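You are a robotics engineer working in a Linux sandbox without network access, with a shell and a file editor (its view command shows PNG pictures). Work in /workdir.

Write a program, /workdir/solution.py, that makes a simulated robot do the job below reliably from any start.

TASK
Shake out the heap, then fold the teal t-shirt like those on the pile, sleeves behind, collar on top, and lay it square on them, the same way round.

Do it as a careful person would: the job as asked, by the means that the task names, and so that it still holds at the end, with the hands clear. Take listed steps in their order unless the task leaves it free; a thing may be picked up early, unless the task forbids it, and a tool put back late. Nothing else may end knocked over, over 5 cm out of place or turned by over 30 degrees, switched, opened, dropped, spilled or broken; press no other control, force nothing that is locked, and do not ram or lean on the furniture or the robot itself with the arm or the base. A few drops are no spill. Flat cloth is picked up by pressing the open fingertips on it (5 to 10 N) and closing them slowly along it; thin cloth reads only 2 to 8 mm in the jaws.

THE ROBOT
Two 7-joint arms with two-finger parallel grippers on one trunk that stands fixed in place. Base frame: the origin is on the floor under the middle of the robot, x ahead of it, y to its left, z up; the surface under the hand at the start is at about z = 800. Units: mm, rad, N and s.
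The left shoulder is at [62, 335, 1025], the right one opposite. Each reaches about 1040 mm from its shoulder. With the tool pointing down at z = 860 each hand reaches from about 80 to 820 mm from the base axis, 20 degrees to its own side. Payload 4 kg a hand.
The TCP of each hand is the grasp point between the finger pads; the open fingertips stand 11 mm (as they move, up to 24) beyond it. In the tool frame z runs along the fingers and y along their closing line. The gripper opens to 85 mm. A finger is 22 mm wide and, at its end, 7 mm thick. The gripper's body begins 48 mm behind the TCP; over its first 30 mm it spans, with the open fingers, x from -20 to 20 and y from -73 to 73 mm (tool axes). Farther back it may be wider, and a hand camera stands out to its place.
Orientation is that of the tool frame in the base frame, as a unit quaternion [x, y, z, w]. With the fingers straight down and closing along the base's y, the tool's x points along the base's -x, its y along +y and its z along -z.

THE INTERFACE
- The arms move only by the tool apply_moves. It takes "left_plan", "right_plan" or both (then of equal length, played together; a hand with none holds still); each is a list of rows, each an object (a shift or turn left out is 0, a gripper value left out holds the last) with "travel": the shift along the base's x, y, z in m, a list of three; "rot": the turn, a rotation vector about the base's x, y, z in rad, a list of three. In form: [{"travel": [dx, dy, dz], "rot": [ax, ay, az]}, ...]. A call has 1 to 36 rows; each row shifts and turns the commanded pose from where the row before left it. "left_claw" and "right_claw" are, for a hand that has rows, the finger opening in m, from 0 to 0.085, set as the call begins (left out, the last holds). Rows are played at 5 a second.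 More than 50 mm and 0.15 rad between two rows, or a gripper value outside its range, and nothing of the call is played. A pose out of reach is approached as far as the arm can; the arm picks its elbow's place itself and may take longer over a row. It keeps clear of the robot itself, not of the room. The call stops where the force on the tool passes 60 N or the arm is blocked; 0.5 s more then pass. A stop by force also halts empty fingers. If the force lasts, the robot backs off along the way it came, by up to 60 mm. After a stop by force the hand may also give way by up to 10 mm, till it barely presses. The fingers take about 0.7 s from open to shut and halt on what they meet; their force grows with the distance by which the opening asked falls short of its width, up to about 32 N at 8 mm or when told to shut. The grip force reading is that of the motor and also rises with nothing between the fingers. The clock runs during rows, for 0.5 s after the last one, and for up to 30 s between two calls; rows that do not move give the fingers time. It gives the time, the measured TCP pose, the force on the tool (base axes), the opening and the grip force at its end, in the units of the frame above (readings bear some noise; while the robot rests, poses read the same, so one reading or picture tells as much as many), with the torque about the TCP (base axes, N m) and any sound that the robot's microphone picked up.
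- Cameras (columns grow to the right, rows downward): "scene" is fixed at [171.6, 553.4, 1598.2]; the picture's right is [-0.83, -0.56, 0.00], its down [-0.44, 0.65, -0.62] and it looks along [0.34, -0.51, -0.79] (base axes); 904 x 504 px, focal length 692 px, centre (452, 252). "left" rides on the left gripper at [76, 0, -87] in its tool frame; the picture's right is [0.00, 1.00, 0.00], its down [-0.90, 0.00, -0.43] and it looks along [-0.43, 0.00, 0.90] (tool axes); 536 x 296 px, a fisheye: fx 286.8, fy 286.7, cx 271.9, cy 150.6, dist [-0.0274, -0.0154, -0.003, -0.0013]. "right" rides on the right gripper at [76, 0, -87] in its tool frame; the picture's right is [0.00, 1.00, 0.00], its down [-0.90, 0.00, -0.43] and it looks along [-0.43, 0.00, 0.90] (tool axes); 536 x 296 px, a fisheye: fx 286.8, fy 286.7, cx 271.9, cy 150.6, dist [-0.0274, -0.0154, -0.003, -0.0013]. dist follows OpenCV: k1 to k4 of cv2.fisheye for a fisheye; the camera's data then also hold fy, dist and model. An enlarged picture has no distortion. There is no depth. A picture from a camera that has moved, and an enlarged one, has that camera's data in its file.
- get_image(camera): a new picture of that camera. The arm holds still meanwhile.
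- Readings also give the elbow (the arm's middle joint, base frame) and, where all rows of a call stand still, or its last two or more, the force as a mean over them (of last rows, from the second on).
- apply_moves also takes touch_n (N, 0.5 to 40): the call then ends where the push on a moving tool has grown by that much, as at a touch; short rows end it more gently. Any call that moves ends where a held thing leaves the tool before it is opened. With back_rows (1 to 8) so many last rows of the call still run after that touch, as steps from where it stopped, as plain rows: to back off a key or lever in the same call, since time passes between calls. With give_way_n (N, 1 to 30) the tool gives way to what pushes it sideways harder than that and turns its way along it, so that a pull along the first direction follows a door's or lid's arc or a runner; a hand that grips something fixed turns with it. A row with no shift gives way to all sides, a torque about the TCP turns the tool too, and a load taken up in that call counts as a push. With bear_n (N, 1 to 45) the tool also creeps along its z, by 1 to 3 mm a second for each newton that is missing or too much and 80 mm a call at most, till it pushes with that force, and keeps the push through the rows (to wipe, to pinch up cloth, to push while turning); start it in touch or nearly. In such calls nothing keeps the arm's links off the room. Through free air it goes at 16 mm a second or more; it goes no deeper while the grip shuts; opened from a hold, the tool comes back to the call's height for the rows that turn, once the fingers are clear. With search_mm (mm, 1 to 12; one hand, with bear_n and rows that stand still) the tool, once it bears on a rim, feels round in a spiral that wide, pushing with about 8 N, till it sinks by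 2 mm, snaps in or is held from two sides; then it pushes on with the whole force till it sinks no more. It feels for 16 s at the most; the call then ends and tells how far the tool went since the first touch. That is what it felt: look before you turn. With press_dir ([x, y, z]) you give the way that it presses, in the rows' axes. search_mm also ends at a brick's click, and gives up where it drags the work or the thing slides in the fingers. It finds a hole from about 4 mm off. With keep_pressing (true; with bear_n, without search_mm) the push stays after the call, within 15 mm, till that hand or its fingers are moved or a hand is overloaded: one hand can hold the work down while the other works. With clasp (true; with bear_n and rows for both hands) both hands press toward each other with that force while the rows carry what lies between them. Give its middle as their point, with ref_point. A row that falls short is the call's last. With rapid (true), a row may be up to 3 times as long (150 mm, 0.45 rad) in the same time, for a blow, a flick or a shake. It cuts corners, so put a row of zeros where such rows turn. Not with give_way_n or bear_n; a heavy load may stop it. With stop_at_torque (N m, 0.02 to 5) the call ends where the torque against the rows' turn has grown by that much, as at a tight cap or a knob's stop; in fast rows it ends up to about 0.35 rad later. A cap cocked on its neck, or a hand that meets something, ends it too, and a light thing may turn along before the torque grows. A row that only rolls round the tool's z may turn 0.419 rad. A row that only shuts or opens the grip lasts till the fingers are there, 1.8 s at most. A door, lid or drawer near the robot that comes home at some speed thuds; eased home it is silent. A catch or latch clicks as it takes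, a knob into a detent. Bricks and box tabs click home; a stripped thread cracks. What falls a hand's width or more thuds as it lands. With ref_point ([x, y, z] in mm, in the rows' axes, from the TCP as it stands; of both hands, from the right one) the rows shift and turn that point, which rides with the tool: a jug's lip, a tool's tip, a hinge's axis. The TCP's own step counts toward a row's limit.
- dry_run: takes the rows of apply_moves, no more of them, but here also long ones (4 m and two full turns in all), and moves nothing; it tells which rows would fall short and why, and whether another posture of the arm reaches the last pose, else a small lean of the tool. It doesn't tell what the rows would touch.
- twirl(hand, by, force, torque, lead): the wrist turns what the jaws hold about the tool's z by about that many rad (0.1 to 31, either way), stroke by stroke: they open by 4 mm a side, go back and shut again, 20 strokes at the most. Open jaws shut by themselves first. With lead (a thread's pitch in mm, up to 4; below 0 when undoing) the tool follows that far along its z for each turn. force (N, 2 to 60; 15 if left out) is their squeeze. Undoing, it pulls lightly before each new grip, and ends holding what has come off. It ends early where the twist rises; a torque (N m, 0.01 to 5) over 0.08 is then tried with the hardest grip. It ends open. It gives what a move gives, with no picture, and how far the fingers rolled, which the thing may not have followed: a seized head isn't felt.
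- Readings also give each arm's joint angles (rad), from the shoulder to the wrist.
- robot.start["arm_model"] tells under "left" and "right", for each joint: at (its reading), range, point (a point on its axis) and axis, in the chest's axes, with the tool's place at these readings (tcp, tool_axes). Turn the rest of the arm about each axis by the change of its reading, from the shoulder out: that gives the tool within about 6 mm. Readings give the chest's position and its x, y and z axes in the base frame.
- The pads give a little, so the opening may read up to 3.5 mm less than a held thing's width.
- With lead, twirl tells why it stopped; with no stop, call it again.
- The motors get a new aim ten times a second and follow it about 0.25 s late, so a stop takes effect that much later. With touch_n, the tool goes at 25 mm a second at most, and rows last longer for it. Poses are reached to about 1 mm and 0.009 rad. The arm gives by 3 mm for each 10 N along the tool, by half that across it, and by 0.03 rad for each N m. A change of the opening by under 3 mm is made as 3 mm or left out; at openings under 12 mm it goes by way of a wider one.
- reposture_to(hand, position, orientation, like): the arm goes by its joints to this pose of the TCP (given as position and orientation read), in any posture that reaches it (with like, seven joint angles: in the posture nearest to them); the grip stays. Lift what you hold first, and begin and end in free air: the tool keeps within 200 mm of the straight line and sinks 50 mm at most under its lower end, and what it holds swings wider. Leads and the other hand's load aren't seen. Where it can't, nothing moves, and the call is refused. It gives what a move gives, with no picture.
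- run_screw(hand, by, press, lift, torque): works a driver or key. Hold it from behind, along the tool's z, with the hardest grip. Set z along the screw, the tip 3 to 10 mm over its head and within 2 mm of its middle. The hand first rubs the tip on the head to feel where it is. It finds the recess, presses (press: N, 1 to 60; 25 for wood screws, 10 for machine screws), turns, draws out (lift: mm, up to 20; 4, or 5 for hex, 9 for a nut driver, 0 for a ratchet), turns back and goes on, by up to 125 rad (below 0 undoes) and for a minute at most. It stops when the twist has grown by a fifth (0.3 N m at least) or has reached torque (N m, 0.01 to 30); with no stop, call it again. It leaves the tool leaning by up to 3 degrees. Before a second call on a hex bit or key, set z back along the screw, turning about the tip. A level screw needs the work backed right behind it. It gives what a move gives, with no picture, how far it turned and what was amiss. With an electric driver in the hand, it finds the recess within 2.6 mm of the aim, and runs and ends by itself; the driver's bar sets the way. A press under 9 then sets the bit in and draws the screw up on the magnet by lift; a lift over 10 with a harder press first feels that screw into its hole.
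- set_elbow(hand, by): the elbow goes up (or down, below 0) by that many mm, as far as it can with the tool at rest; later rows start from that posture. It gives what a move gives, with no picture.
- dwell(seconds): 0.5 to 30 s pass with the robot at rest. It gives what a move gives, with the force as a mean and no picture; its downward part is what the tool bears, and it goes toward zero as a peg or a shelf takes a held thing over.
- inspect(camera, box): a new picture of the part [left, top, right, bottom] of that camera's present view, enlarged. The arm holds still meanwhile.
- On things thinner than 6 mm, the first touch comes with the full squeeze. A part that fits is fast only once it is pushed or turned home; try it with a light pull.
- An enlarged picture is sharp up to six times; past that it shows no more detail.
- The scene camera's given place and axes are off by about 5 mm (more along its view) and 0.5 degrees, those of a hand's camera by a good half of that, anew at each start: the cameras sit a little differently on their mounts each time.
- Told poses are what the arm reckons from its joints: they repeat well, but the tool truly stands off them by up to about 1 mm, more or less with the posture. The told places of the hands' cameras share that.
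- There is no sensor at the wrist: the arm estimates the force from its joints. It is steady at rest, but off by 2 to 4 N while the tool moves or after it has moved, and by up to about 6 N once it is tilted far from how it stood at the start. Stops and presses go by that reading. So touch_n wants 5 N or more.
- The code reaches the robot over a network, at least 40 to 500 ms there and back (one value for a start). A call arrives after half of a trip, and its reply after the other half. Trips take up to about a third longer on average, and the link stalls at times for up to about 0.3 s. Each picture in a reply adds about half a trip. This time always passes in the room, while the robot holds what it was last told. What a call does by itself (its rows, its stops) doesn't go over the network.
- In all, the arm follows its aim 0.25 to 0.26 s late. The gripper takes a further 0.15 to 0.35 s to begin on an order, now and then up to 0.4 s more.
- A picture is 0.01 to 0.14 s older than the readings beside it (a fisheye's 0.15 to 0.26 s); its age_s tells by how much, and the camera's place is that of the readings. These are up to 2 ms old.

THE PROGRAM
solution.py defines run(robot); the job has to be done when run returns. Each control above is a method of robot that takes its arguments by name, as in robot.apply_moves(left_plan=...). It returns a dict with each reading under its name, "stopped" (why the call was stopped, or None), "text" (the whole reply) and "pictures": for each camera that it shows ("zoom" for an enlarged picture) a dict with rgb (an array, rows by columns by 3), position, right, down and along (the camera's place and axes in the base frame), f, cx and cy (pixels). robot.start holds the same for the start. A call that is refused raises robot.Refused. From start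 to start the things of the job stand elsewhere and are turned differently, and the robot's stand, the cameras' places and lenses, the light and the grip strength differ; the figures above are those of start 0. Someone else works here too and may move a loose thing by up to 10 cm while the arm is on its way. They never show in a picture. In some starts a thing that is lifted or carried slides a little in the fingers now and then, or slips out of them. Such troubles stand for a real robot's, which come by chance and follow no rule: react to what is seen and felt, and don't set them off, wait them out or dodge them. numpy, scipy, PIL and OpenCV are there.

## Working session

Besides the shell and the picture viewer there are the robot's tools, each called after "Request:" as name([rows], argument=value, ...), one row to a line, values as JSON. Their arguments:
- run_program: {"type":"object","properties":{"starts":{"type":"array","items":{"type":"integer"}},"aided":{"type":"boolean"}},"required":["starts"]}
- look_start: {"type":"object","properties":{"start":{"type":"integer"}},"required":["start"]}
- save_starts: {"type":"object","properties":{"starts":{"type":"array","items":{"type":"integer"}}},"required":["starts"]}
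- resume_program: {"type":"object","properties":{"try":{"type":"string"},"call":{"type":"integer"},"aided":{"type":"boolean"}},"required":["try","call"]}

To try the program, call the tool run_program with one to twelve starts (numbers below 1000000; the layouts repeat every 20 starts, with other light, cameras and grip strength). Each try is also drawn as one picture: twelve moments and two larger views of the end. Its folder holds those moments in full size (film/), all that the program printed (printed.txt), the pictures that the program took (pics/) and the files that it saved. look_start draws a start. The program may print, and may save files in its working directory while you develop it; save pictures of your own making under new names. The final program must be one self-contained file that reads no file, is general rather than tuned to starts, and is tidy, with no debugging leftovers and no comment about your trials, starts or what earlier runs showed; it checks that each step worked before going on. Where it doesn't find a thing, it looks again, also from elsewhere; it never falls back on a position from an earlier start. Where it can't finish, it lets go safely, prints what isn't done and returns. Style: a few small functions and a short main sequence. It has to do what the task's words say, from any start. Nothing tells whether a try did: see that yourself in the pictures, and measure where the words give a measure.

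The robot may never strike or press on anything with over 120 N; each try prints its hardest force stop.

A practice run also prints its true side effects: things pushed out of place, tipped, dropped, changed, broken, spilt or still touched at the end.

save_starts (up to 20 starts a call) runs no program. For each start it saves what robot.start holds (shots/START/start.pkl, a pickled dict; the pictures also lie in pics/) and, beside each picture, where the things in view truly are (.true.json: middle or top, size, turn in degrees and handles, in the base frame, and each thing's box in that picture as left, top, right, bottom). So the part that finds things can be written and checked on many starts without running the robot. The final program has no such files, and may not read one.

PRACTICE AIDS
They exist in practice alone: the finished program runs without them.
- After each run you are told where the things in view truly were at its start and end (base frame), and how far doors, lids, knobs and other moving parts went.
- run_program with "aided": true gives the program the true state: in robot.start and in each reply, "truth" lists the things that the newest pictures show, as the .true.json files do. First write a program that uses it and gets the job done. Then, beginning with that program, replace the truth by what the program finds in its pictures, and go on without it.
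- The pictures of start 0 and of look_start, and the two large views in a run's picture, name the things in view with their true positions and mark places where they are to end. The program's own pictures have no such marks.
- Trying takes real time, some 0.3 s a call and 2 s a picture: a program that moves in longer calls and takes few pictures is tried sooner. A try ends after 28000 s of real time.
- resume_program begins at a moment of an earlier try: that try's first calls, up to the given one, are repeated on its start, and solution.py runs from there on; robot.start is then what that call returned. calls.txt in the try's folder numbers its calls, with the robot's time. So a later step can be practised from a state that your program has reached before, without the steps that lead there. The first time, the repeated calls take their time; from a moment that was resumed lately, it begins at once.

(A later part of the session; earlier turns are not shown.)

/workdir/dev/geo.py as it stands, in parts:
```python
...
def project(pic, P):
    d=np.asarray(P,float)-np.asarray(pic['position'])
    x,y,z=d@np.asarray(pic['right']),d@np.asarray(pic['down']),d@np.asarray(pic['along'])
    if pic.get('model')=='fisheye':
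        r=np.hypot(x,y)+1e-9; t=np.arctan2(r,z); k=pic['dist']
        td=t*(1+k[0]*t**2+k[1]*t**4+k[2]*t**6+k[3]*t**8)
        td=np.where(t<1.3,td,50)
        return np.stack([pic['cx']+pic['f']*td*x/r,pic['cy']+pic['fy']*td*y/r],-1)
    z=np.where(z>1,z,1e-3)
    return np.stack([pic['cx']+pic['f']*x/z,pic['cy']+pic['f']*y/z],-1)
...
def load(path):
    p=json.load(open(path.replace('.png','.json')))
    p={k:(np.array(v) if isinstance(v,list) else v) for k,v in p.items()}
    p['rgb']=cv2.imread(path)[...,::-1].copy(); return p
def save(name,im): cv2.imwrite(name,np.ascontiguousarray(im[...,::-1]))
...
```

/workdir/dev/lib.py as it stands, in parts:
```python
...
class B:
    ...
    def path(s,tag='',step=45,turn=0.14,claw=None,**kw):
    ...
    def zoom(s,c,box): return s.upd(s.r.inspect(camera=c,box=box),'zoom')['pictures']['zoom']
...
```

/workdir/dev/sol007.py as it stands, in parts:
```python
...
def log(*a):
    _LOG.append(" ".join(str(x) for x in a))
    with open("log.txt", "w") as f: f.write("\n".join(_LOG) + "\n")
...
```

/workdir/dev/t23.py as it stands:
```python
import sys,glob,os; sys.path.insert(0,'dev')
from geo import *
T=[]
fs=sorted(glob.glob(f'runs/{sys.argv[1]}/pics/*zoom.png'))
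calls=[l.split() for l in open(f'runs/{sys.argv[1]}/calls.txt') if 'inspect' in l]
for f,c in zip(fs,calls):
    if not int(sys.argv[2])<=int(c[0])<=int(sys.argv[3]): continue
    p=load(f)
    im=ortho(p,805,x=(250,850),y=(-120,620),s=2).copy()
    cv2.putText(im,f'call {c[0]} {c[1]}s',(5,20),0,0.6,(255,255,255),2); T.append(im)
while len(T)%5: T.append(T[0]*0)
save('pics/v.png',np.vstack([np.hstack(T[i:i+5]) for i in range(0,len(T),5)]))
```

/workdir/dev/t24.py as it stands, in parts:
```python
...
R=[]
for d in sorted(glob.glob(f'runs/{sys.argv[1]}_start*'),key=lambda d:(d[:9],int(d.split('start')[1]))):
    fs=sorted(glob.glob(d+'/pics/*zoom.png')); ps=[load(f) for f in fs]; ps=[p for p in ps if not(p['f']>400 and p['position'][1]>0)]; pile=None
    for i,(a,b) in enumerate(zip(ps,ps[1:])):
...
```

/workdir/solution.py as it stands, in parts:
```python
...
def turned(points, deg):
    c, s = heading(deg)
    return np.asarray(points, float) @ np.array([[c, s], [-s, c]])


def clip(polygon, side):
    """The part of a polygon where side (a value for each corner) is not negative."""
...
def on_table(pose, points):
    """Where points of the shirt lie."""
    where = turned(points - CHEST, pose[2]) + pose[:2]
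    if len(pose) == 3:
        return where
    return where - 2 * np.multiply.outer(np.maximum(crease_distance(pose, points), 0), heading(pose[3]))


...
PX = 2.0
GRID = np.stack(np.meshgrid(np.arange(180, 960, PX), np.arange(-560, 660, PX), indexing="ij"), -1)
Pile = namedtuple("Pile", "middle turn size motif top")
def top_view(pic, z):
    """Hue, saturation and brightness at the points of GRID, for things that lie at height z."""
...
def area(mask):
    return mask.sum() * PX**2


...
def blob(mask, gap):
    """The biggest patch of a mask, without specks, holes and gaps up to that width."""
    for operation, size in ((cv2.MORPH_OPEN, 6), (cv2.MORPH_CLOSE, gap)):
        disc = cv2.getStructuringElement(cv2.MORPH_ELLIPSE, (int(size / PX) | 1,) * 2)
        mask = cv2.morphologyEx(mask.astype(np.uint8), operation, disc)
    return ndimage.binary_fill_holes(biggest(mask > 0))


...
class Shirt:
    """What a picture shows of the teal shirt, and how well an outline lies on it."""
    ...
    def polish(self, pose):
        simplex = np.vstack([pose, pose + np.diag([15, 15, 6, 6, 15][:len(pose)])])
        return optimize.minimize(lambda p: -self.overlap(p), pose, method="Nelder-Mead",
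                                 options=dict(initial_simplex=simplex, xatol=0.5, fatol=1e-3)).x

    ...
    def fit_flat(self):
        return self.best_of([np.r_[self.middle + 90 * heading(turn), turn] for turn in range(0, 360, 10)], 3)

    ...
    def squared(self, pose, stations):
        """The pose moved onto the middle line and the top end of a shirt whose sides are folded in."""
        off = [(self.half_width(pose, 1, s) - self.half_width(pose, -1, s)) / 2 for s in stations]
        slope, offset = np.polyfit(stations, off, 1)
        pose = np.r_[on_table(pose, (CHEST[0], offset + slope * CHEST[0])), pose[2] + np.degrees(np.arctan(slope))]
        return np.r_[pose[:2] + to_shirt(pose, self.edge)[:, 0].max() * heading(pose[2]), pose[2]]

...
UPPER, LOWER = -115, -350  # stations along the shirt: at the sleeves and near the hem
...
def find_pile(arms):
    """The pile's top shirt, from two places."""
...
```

View /workdir/pics/v.png

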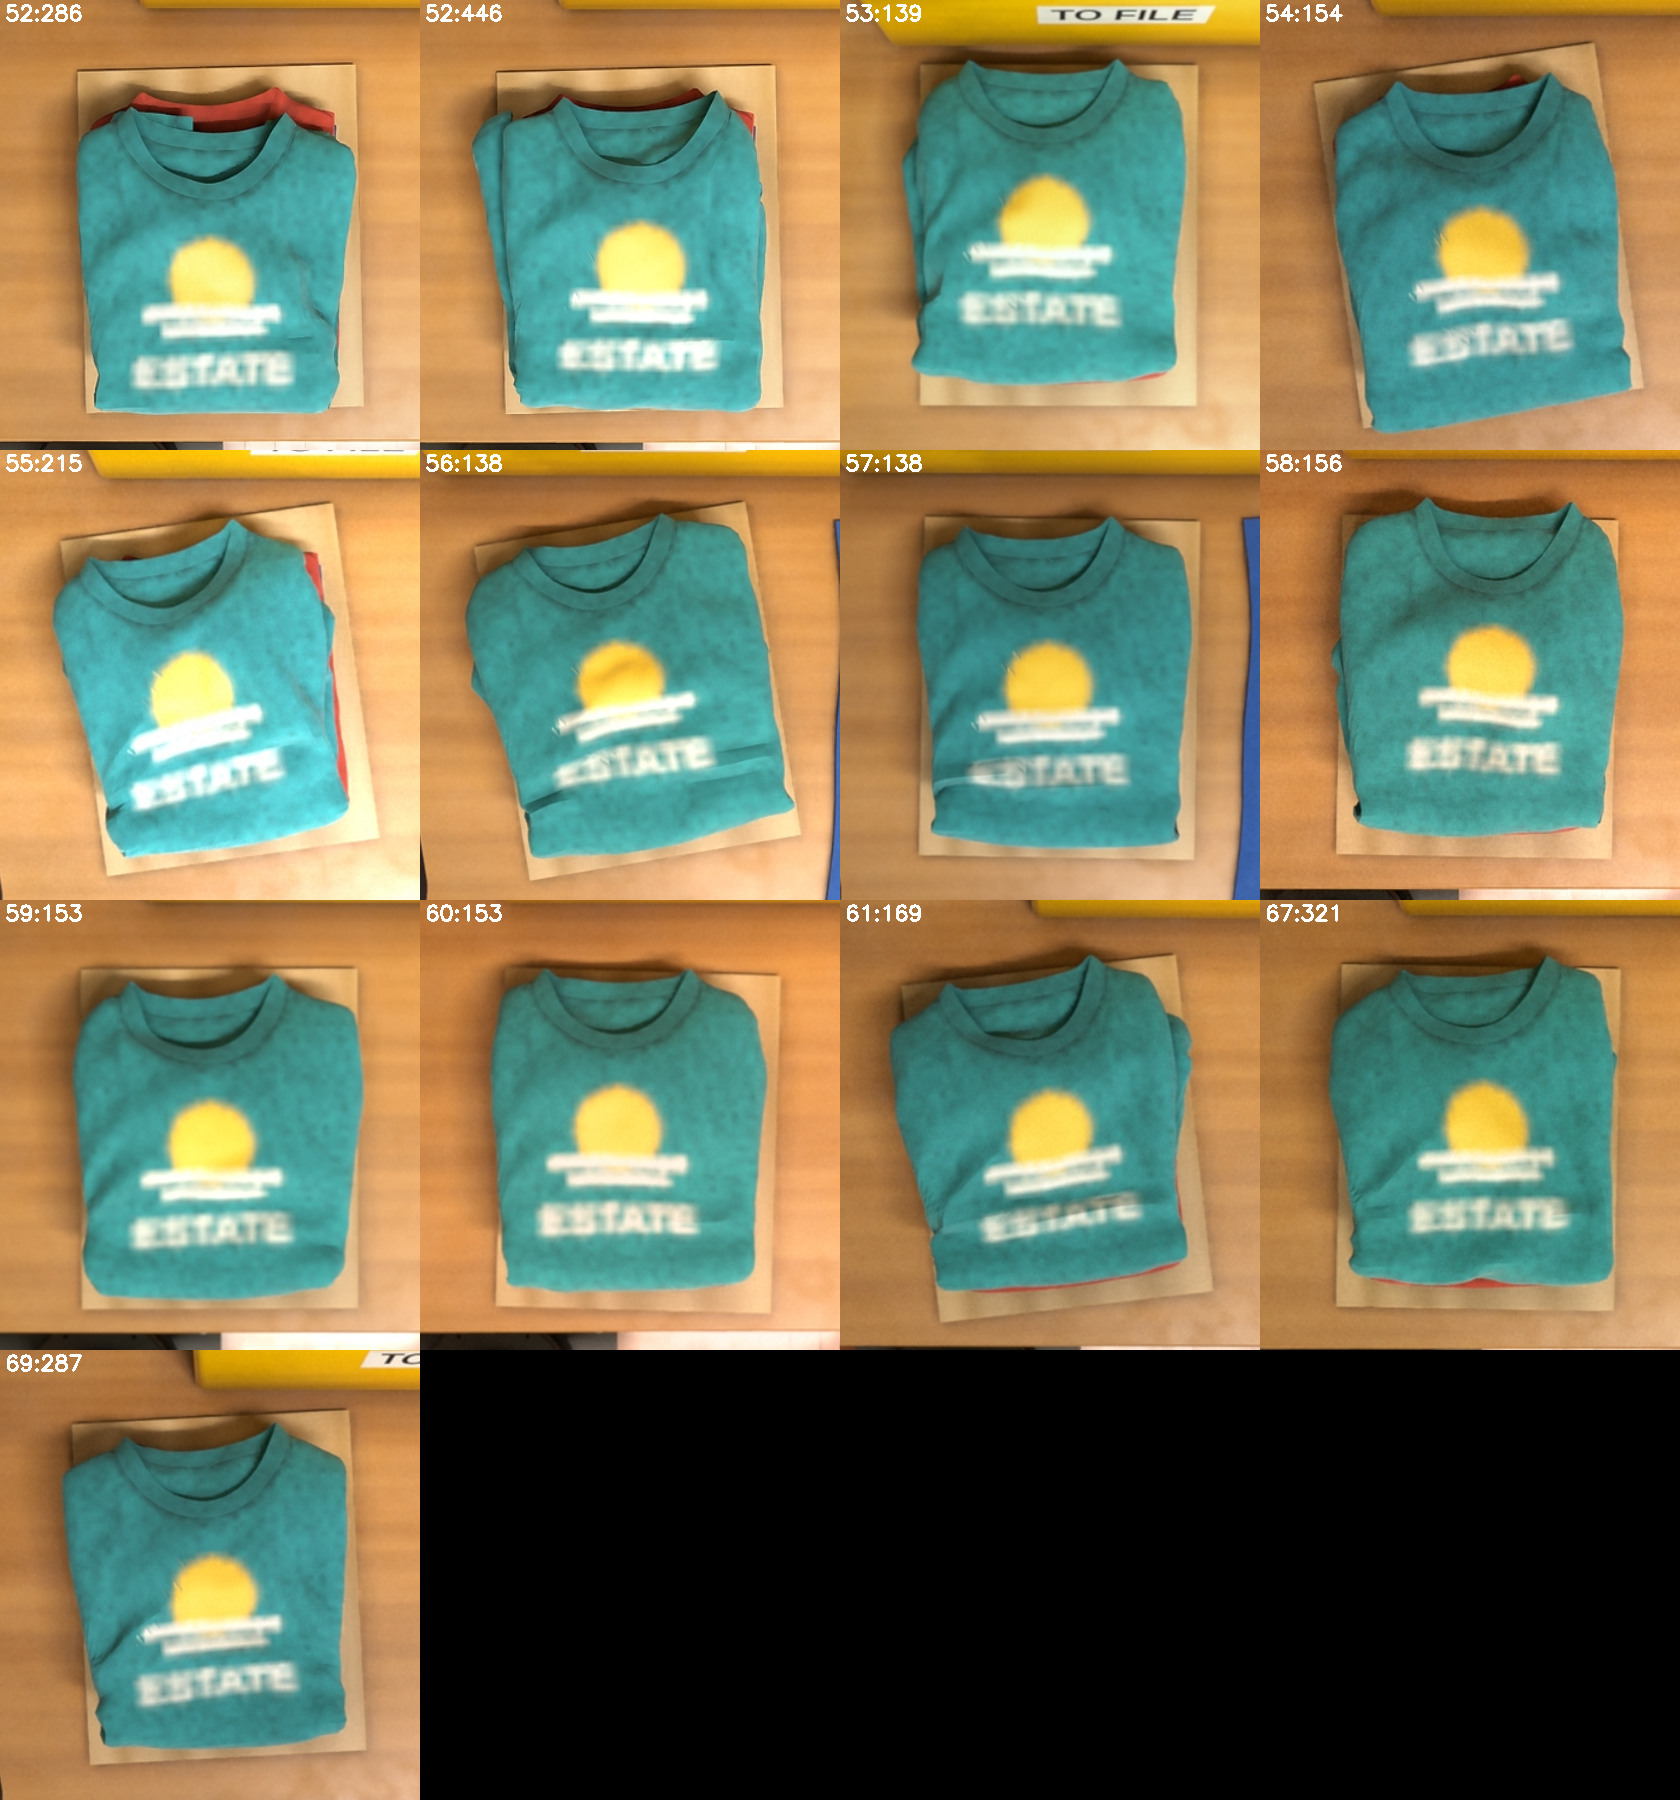

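View /workdir/pics/w.png

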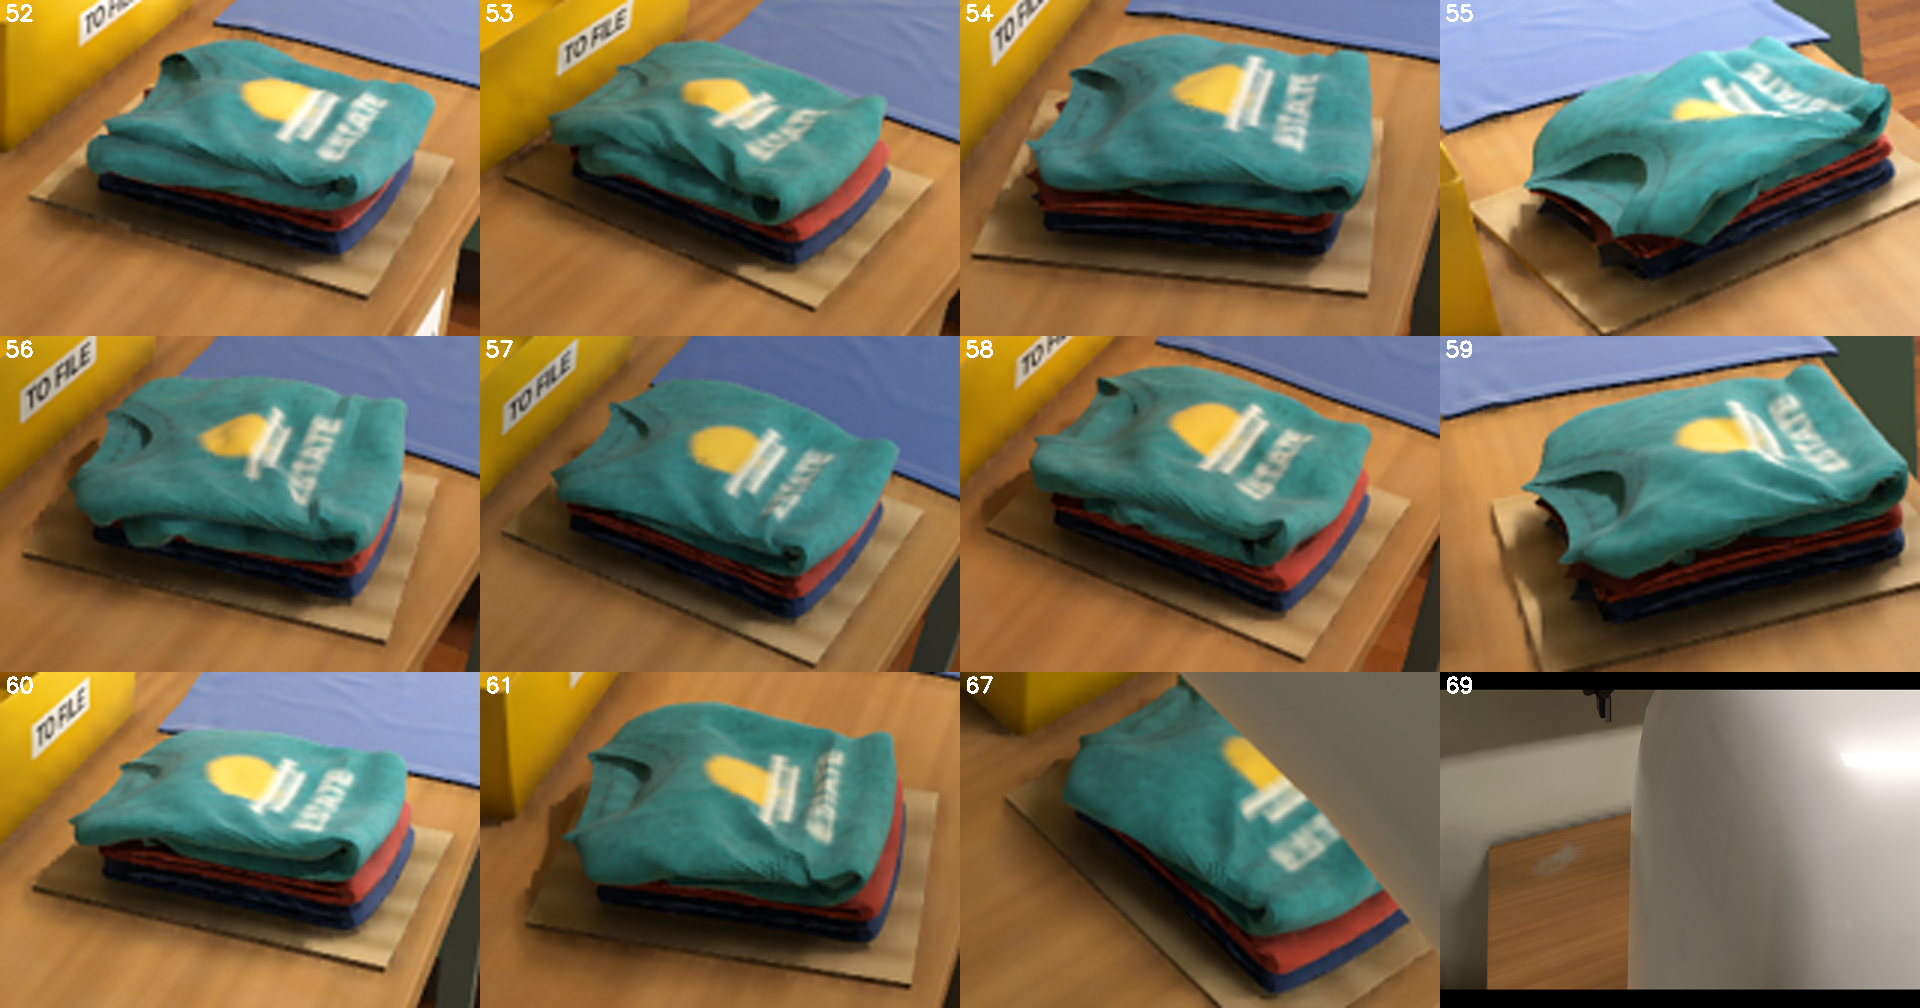

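```bash
cd /workdir; cat > dev/t25.py <<'E'
import sys,glob,os,re; sys.path.insert(0,'dev'); sys.path.insert(0,'.')
from geo import load,save,project
from solution import *
class A:
    def reach(s,*a): pass
    def picture(s,*a): return s.pics.pop(0)
arms=A()
def view(p,z,mid,turn,flip=False,s=1.0):
    a,b=np.meshgrid(np.arange(140,-140,-s),np.arange(130,-130,-s),indexing='ij')
    if flip: b=-b
    xy=turned(np.stack([a,b],-1),turn)+mid
    uv=project(p,np.dstack([xy,np.full(a.shape,z)])).astype(np.float32)-0.5
    return cv2.remap(p['rgb'],uv[...,0],uv[...,1],cv2.INTER_CUBIC)
T=[]
for d in sorted(glob.glob(f'runs/{sys.argv[1]}_start*'),key=lambda d:(d[:9],int(d.split('start')[1]))):
    fs=sorted(glob.glob(d+'/pics/*zoom.png')); ps=[load(f) for f in fs]; ps=[p for p in ps if not(p['f']>400 and p['position'][1]>0)]; pile=None
    for i,(a,b) in enumerate(zip(ps,ps[1:])):
        if abs(a['position'][1]+180)<15 and abs(b['position'][1]+320)<15 and a['f']<400:
            arms.pics=[a,b]; pile=find_pile(arms)
            flat=Shirt(ps[i-4]); p0=flat.fit_flat(); first=Shirt(ps[i-3]); p1=first.polish(np.r_[p0,p0[2]+90,92])[:3]
            strip=Shirt(ps[i-2]); p2=strip.squared(p1,(UPPER,LOWER)); bun=Shirt(ps[i-1]); pb=ps[i-1]
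        if b['position'][1]<-100 and b['f']>400:
            mid=on_table(p2,np.array([-110.,0]))
            A_=view(pb,805,mid,p2[2],True).copy()
            e=turned(strip.edge-mid,-p2[2])
            for x,y in e[::2]:
                r,c=int(140-x),int(130+y)
                if 0<=r<280 and 0<=c<260: A_[r,c]=(255,0,0)
            B_=view(b,pile.top+22,pile.middle,pile.turn)
            t=np.hstack([A_,B_]).copy(); cv2.putText(t,d.split('start')[1],(5,20),0,0.7,(255,255,255),2); T.append(t)
while len(T)%3: T.append(T[0]*0)
save('pics/v.png',np.vstack([np.hstack(T[i:i+3]) for i in range(0,len(T),3)]))
E
python dev/t25.py 018; cp pics/v.png pics/u.png; python dev/t25.py 019
```

```text
(no output)
```

View /workdir/pics/v.png

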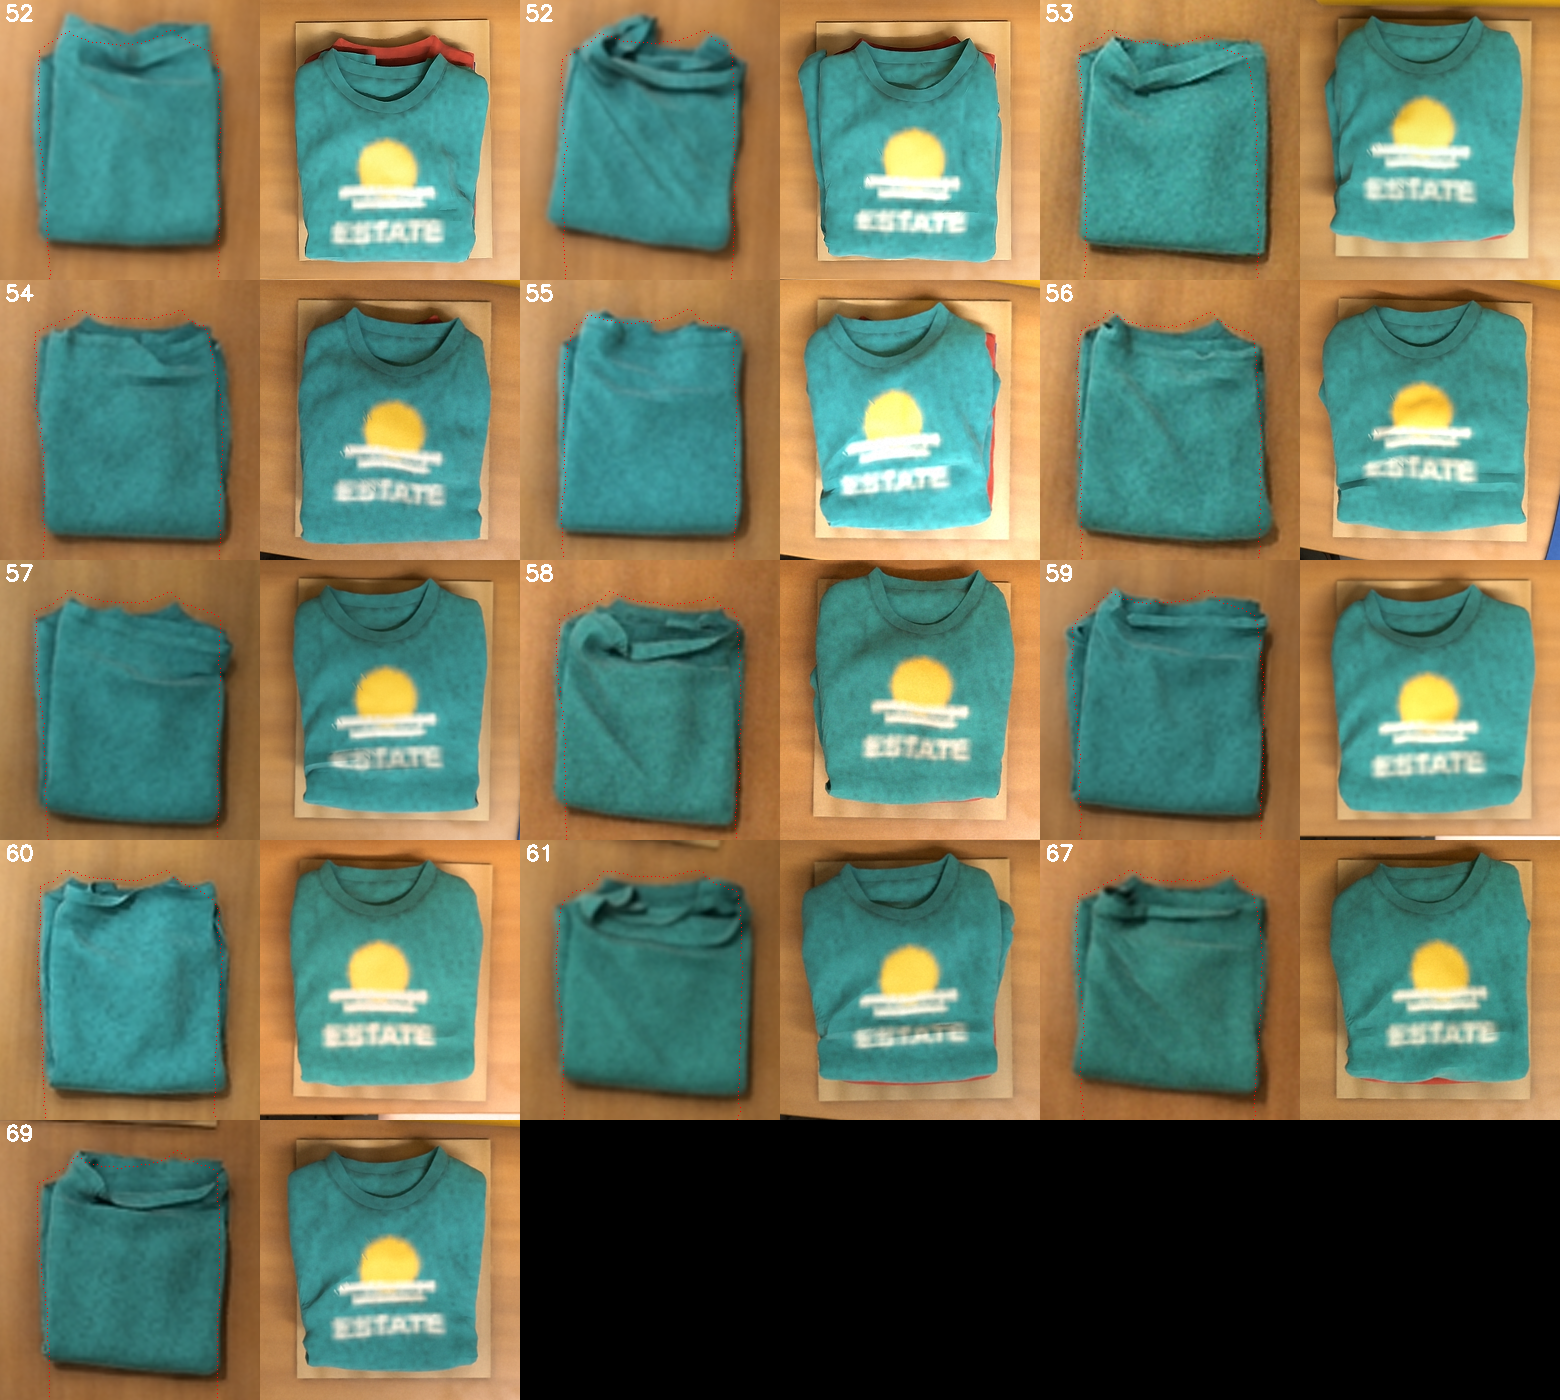

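View /workdir/pics/u.png

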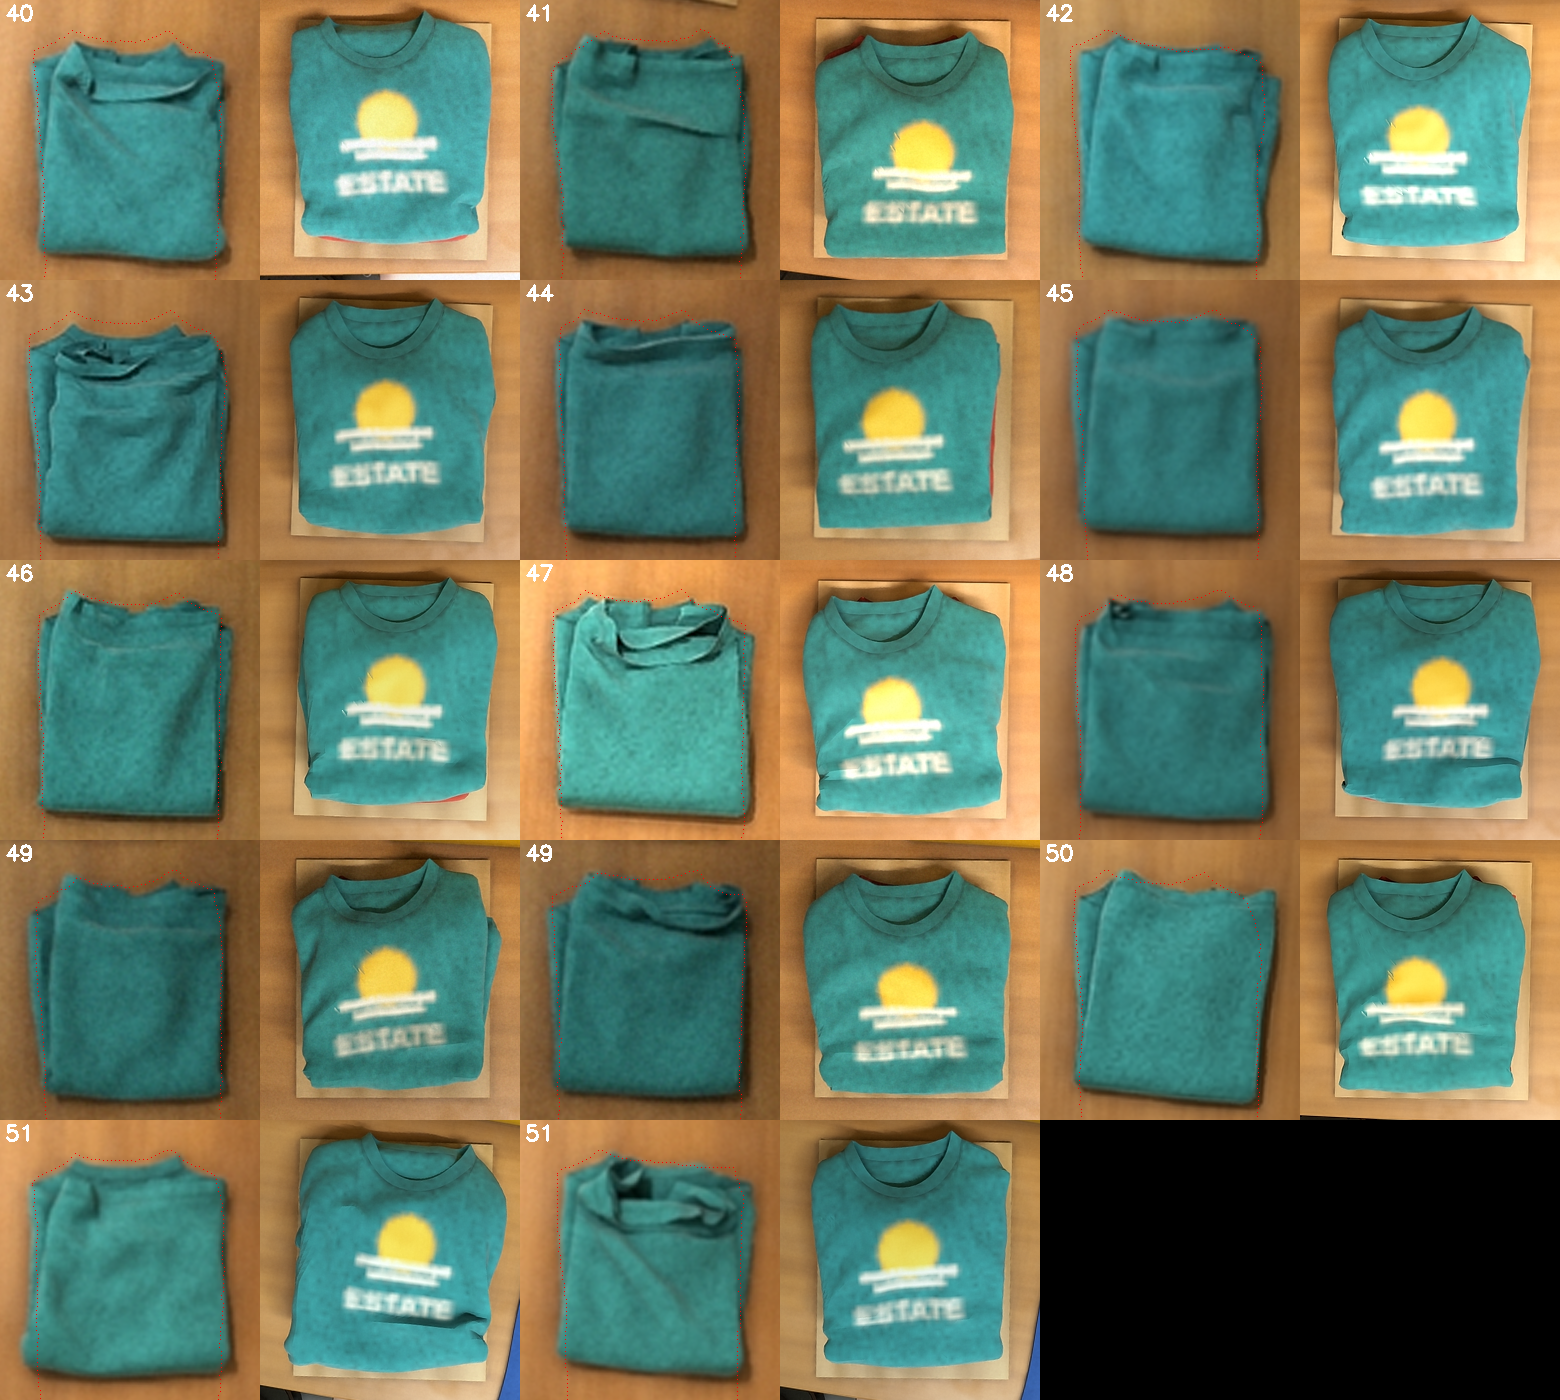

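```bash
cd /workdir; cat > dev/t26.py <<'E'
import sys,glob,os,re,pickle; sys.path.insert(0,'dev'); sys.path.insert(0,'.')
from geo import load,save,project
from solution import *
class A:
    def reach(s,*a): pass
    def picture(s,*a): return s.pics.pop(0)
arms=A(); D=[]
for d in sorted(glob.glob(f'runs/01[6789]_start*'),key=lambda d:(d[:9],int(d.split('start')[1]))):
    fs=sorted(glob.glob(d+'/pics/*zoom.png')); ps=[load(f) for f in fs]; pile=None
    for i,(a,b) in enumerate(zip(ps,ps[1:])):
        if abs(a['position'][1]+180)<15 and abs(b['position'][1]+320)<15 and a['f']<400:
            arms.pics=[a,b]; pile=find_pile(arms)
        if b['position'][1]<-100 and b['f']>400:
            D.append((d[6:8]+'_'+d.split('start')[1]+':'+os.path.basename(fs[i+1])[:3],tuple(pile),b))
pickle.dump(D,open('/tmp/finals.pkl','wb')); print(len(D),b['rgb'].shape,b['f'],b['position'])
E
python dev/t26.py
cat > dev/t27.py <<'E'
import sys,pickle; sys.path.insert(0,'dev'); sys.path.insert(0,'.')
from geo import load,save,project
from solution import *
def view(p,z,mid,turn,s=1.0):
    a,b=np.meshgrid(np.arange(130,-130,-s),np.arange(125,-125,-s),indexing='ij')
    xy=turned(np.stack([a,b],-1),turn)+mid
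    uv=project(p,np.dstack([xy,np.full(a.shape,z)])).astype(np.float32)-0.5
    return cv2.remap(p['rgb'],uv[...,0],uv[...,1],cv2.INTER_LINEAR)
T=[]
for name,pile,b in pickle.load(open('/tmp/finals.pkl','rb')):
    if name[:2]=='16': continue
    pile=Pile(*pile); im=view(b,pile.top+22,pile.middle,pile.turn)
    h,s,v=np.moveaxis(cv2.cvtColor(im,cv2.COLOR_RGB2HSV).astype(float),-1,0)
    teal=(h>62)&(h<101)&(s>60)
    g=ndimage.gaussian_filter(np.log(v+5),(5,1.3),order=(0,2))
    out=np.clip(g*9000,0,255).astype(np.uint8); out=np.dstack([out]*3); out[~teal]=(120,60,0)
    out=np.ascontiguousarray(out); cv2.putText(out,name,(60,250),0,0.5,(255,255,0),1); T.append(out)
while len(T)%8: T.append(T[0]*0)
save('pics/v.png',np.vstack([np.hstack(T[i:i+8]) for i in range(0,len(T),8)]))
E
python dev/t27.py
```

```text
53 (536, 536, 3) 528.6 [ 453.7 -164.7 1312.2]
```

View /workdir/pics/v.png

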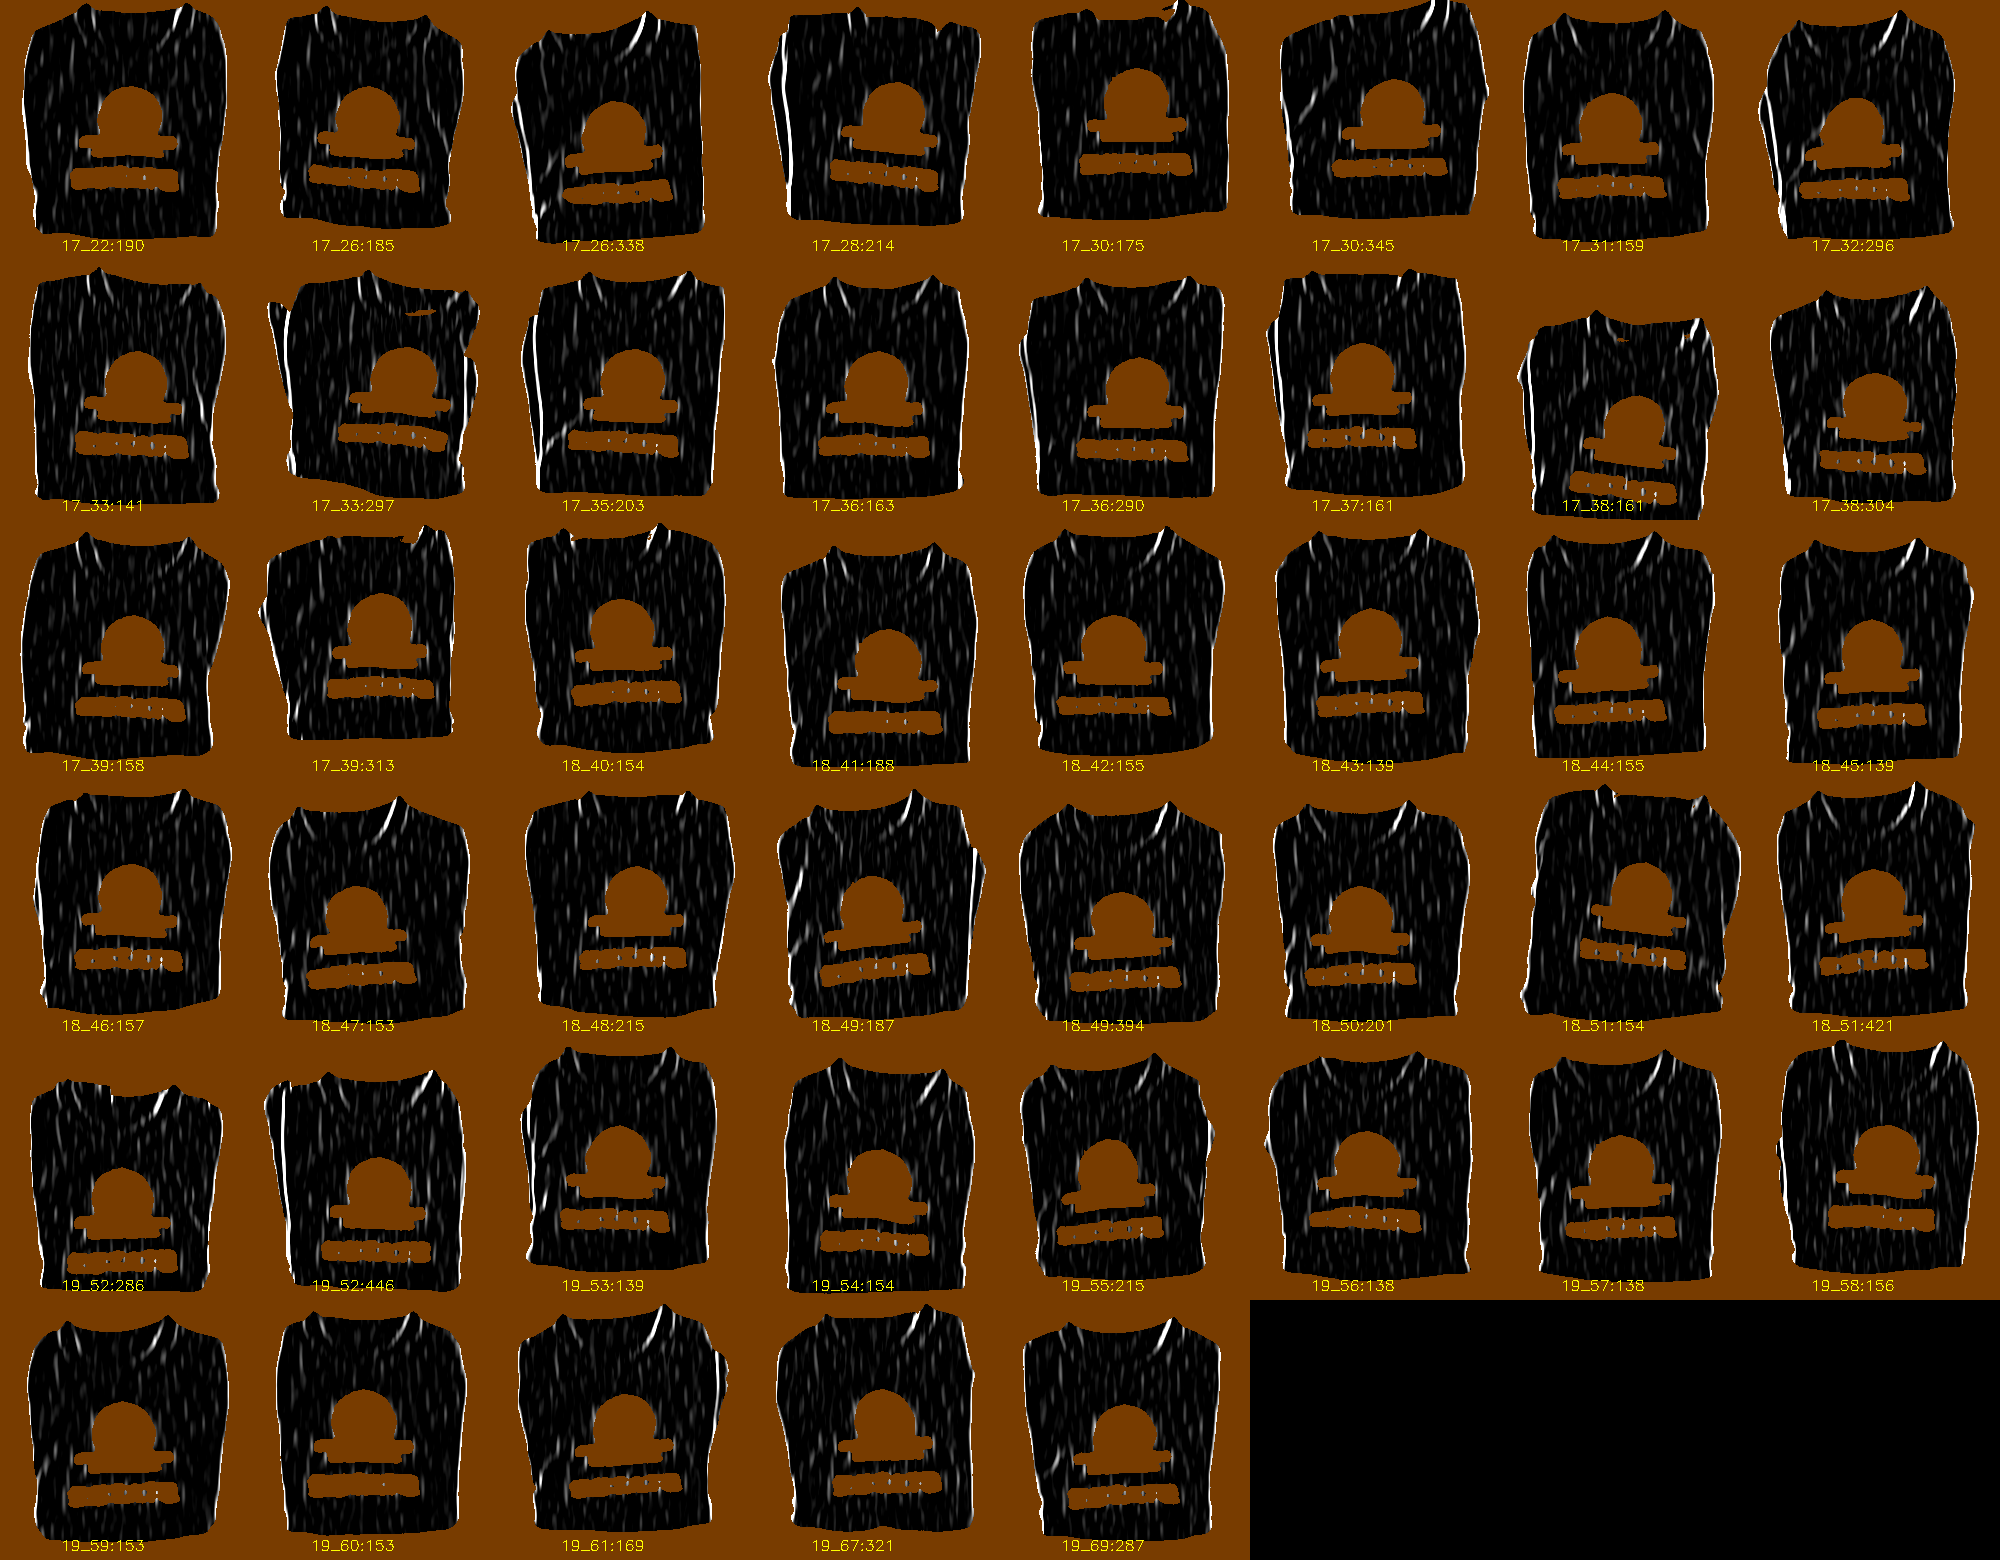

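```bash
cd /workdir; cat > dev/t28.py <<'E'
import sys,pickle; sys.path.insert(0,'dev'); sys.path.insert(0,'.')
from solution import *
for name,pile,b in pickle.load(open('/tmp/finals.pkl','rb')):
    pile=Pile(*pile); z=pile.top+22
    hue,sat,val=top_view(b,z); teal=(hue > 62) & (hue < 101) & (sat > 60) & (val > 18); mask=blob(teal,10)
    depth=ndimage.distance_transform_edt(mask)*PX
    g=ndimage.gaussian_filter(np.log(val+5.0),(2.5,0.8),order=(0,2))
    loc=turned(GRID-pile.middle,-pile.turn); e=loc[mask]; loc=loc-(e.max(0)+e.min(0))/2
    zone=mask&(abs(loc[...,1])>72)&(loc[...,0]<80)&(loc[...,0]>-40)
    out=[np.max(depth[zone&(g>t)],initial=0) for t in (0.04,0.06,0.08,0.1,0.13)]
    print(name.ljust(10),np.round(out).astype(int),'noise',round(np.max(g[zone&(depth>24)],initial=0),3), 'fill',round(area(mask)/np.prod(np.ptp(e,axis=0)),3))
E
python dev/t28.py
```

```text
16_0:189   [23  2  2  2  2] noise 0.0 fill 0.856
16_3:145   [3 2 2 2 2] noise 0.007 fill 0.888
16_4:192   [18 13  2  2  2] noise 0.011 fill 0.874
16_5:144   [4 4 3 2 2] noise 0.013 fill 0.884
16_6:160   [2 2 2 2 2] noise 0.0 fill 0.874
16_7:162   [20 20 20 20 20] noise 0.012 fill 0.818
16_9:177   [12 12 12 12 12] noise 0.026 fill 0.884
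16_14:146  [3 2 2 2 0] noise 0.011 fill 0.846
17_22:190  [4 4 4 4 4] noise 0.03 fill 0.895
17_26:185  [10  2  2  2  2] noise 0.0 fill 0.867
17_26:338  [10 10  9  9  7] noise 0.0 fill 0.851
17_28:214  [18 18 18 18 17] noise 0.027 fill 0.871
17_30:175  [3 2 2 2 2] noise 0.021 fill 0.882
17_30:345  [31 31  6  6  6] noise 0.072 fill 0.851
17_31:159  [4 2 2 2 2] noise 0.0 fill 0.892
17_32:296  [15 14 14 13 12] noise 0.008 fill 0.859
17_33:141  [22 16 13 12  4] noise 0.011 fill 0.893
17_33:297  [22 17 17 17 16] noise 0.021 fill 0.806
17_35:203  [16 16 16 16 13] noise 0.032 fill 0.881
17_36:163  [4 3 3 3 3] noise 0.013 fill 0.886
17_36:290  [7 7 4 4 3] noise 0.018 fill 0.873
17_37:161  [11 11 11 11 11] noise 0.01 fill 0.902
17_38:161  [22 13 13 13 13] noise 0.019 fill 0.852
17_38:304  [3 2 2 2 2] noise 0.0 fill 0.882
17_39:158  [4 3 2 2 2] noise 0.02 fill 0.866
17_39:313  [7 7 7 7 6] noise 0.024 fill 0.859
18_40:154  [4 2 2 2 2] noise 0.022 fill 0.882
18_41:188  [4 3 3 2 2] noise 0.02 fill 0.887
18_42:155  [29  3  2  2  2] noise 0.047 fill 0.866
18_43:139  [18  4  2  2  2] noise 0.012 fill 0.88
18_44:155  [10  3  2  2  2] noise 0.0 fill 0.888
18_45:139  [16 14  4  4  2] noise 0.026 fill 0.876
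18_46:157  [8 8 8 8 8] noise 0.009 fill 0.894
18_47:153  [22  3  2  2  2] noise 0.022 fill 0.87
18_48:215  [3 3 2 2 2] noise 0.018 fill 0.878
18_49:187  [29 28 20 20 20] noise 0.063 fill 0.821
18_49:394  [4 3 2 2 2] noise 0.016 fill 0.881
18_50:201  [22 12 12  2  2] noise 0.006 fill 0.875
18_51:154  [10  8  4  4  4] noise 0.024 fill 0.836
18_51:421  [3 2 2 2 2] noise 0.022 fill 0.875
19_52:286  [4 2 2 2 2] noise 0.019 fill 0.883
19_52:446  [20 20 20 20 20] noise 0.029 fill 0.864
19_53:139  [22 16 16 16 10] noise 0.016 fill 0.894
19_54:154  [16  4  4  4  4] noise 0.0 fill 0.885
19_55:215  [12  6  6  6  2] noise 0.011 fill 0.837
19_56:138  [6 4 4 3 2] noise 0.023 fill 0.878
19_57:138  [16 16  2  2  2] noise 0.0 fill 0.898
19_58:156  [8 8 8 8 8] noise 0.031 fill 0.889
19_59:153  [12  2  2  2  0] noise 0.02 fill 0.89
19_60:153  [4 3 2 2 2] noise 0.0 fill 0.919
19_61:169  [12 12 12 12  2] noise 0.018 fill 0.839
19_67:321  [4 3 2 2 2] noise 0.013 fill 0.876
19_69:287  [4 4 2 2 2] noise 0.009 fill 0.869
```

```bash
cd /workdir; python dev/t23.py 019_start69 1 200; cp pics/v.png pics/u.png; python dev/t23.py 019_start67 1 200; grep -n inspect runs/019_start69/calls.txt | cut -d: -f2 | tr '\n' ';'; echo; grep -n inspect runs/019_start67/calls.txt | cut -d: -f2| tr '\n' ';'
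```

```text
5 21.1 s inspect;18 51.3 s inspect;31 76.2 s inspect;44 103.5 s inspect;58 133.2 s inspect;70 159.9 s inspect;84 190.9 s inspect;99 228.1 s inspect;113 261.4 s inspect;128 301.4 s inspect;143 338.2 s inspect;153 357.6 s inspect;165 386.2 s inspect;179 417.2 s inspect;194 453.1 s inspect;204 472.7 s inspect;214 491.5 s inspect;224 513.8 s inspect;227 517.3 s inspect;230 521.2 s inspect;243 557.8 s inspect;
5 20.2 s inspect;18 50.3 s inspect;31 77.5 s inspect;44 103.3 s inspect;58 134.8 s inspect;72 162.9 s inspect;85 198.2 s inspect;98 225.2 s inspect;112 255.2 s inspect;126 287.6 s inspect;141 322.5 s inspect;155 359.9 s inspect;170 395.8 s inspect;185 432.3 s inspect;197 461.4 s inspect;211 492.7 s inspect;226 531.0 s inspect;236 552.7 s inspect;246 572.3 s inspect;256 594.3 s inspect;259 597.9 s inspect;262 601.3 s inspect;275 635.1 s inspect;
```

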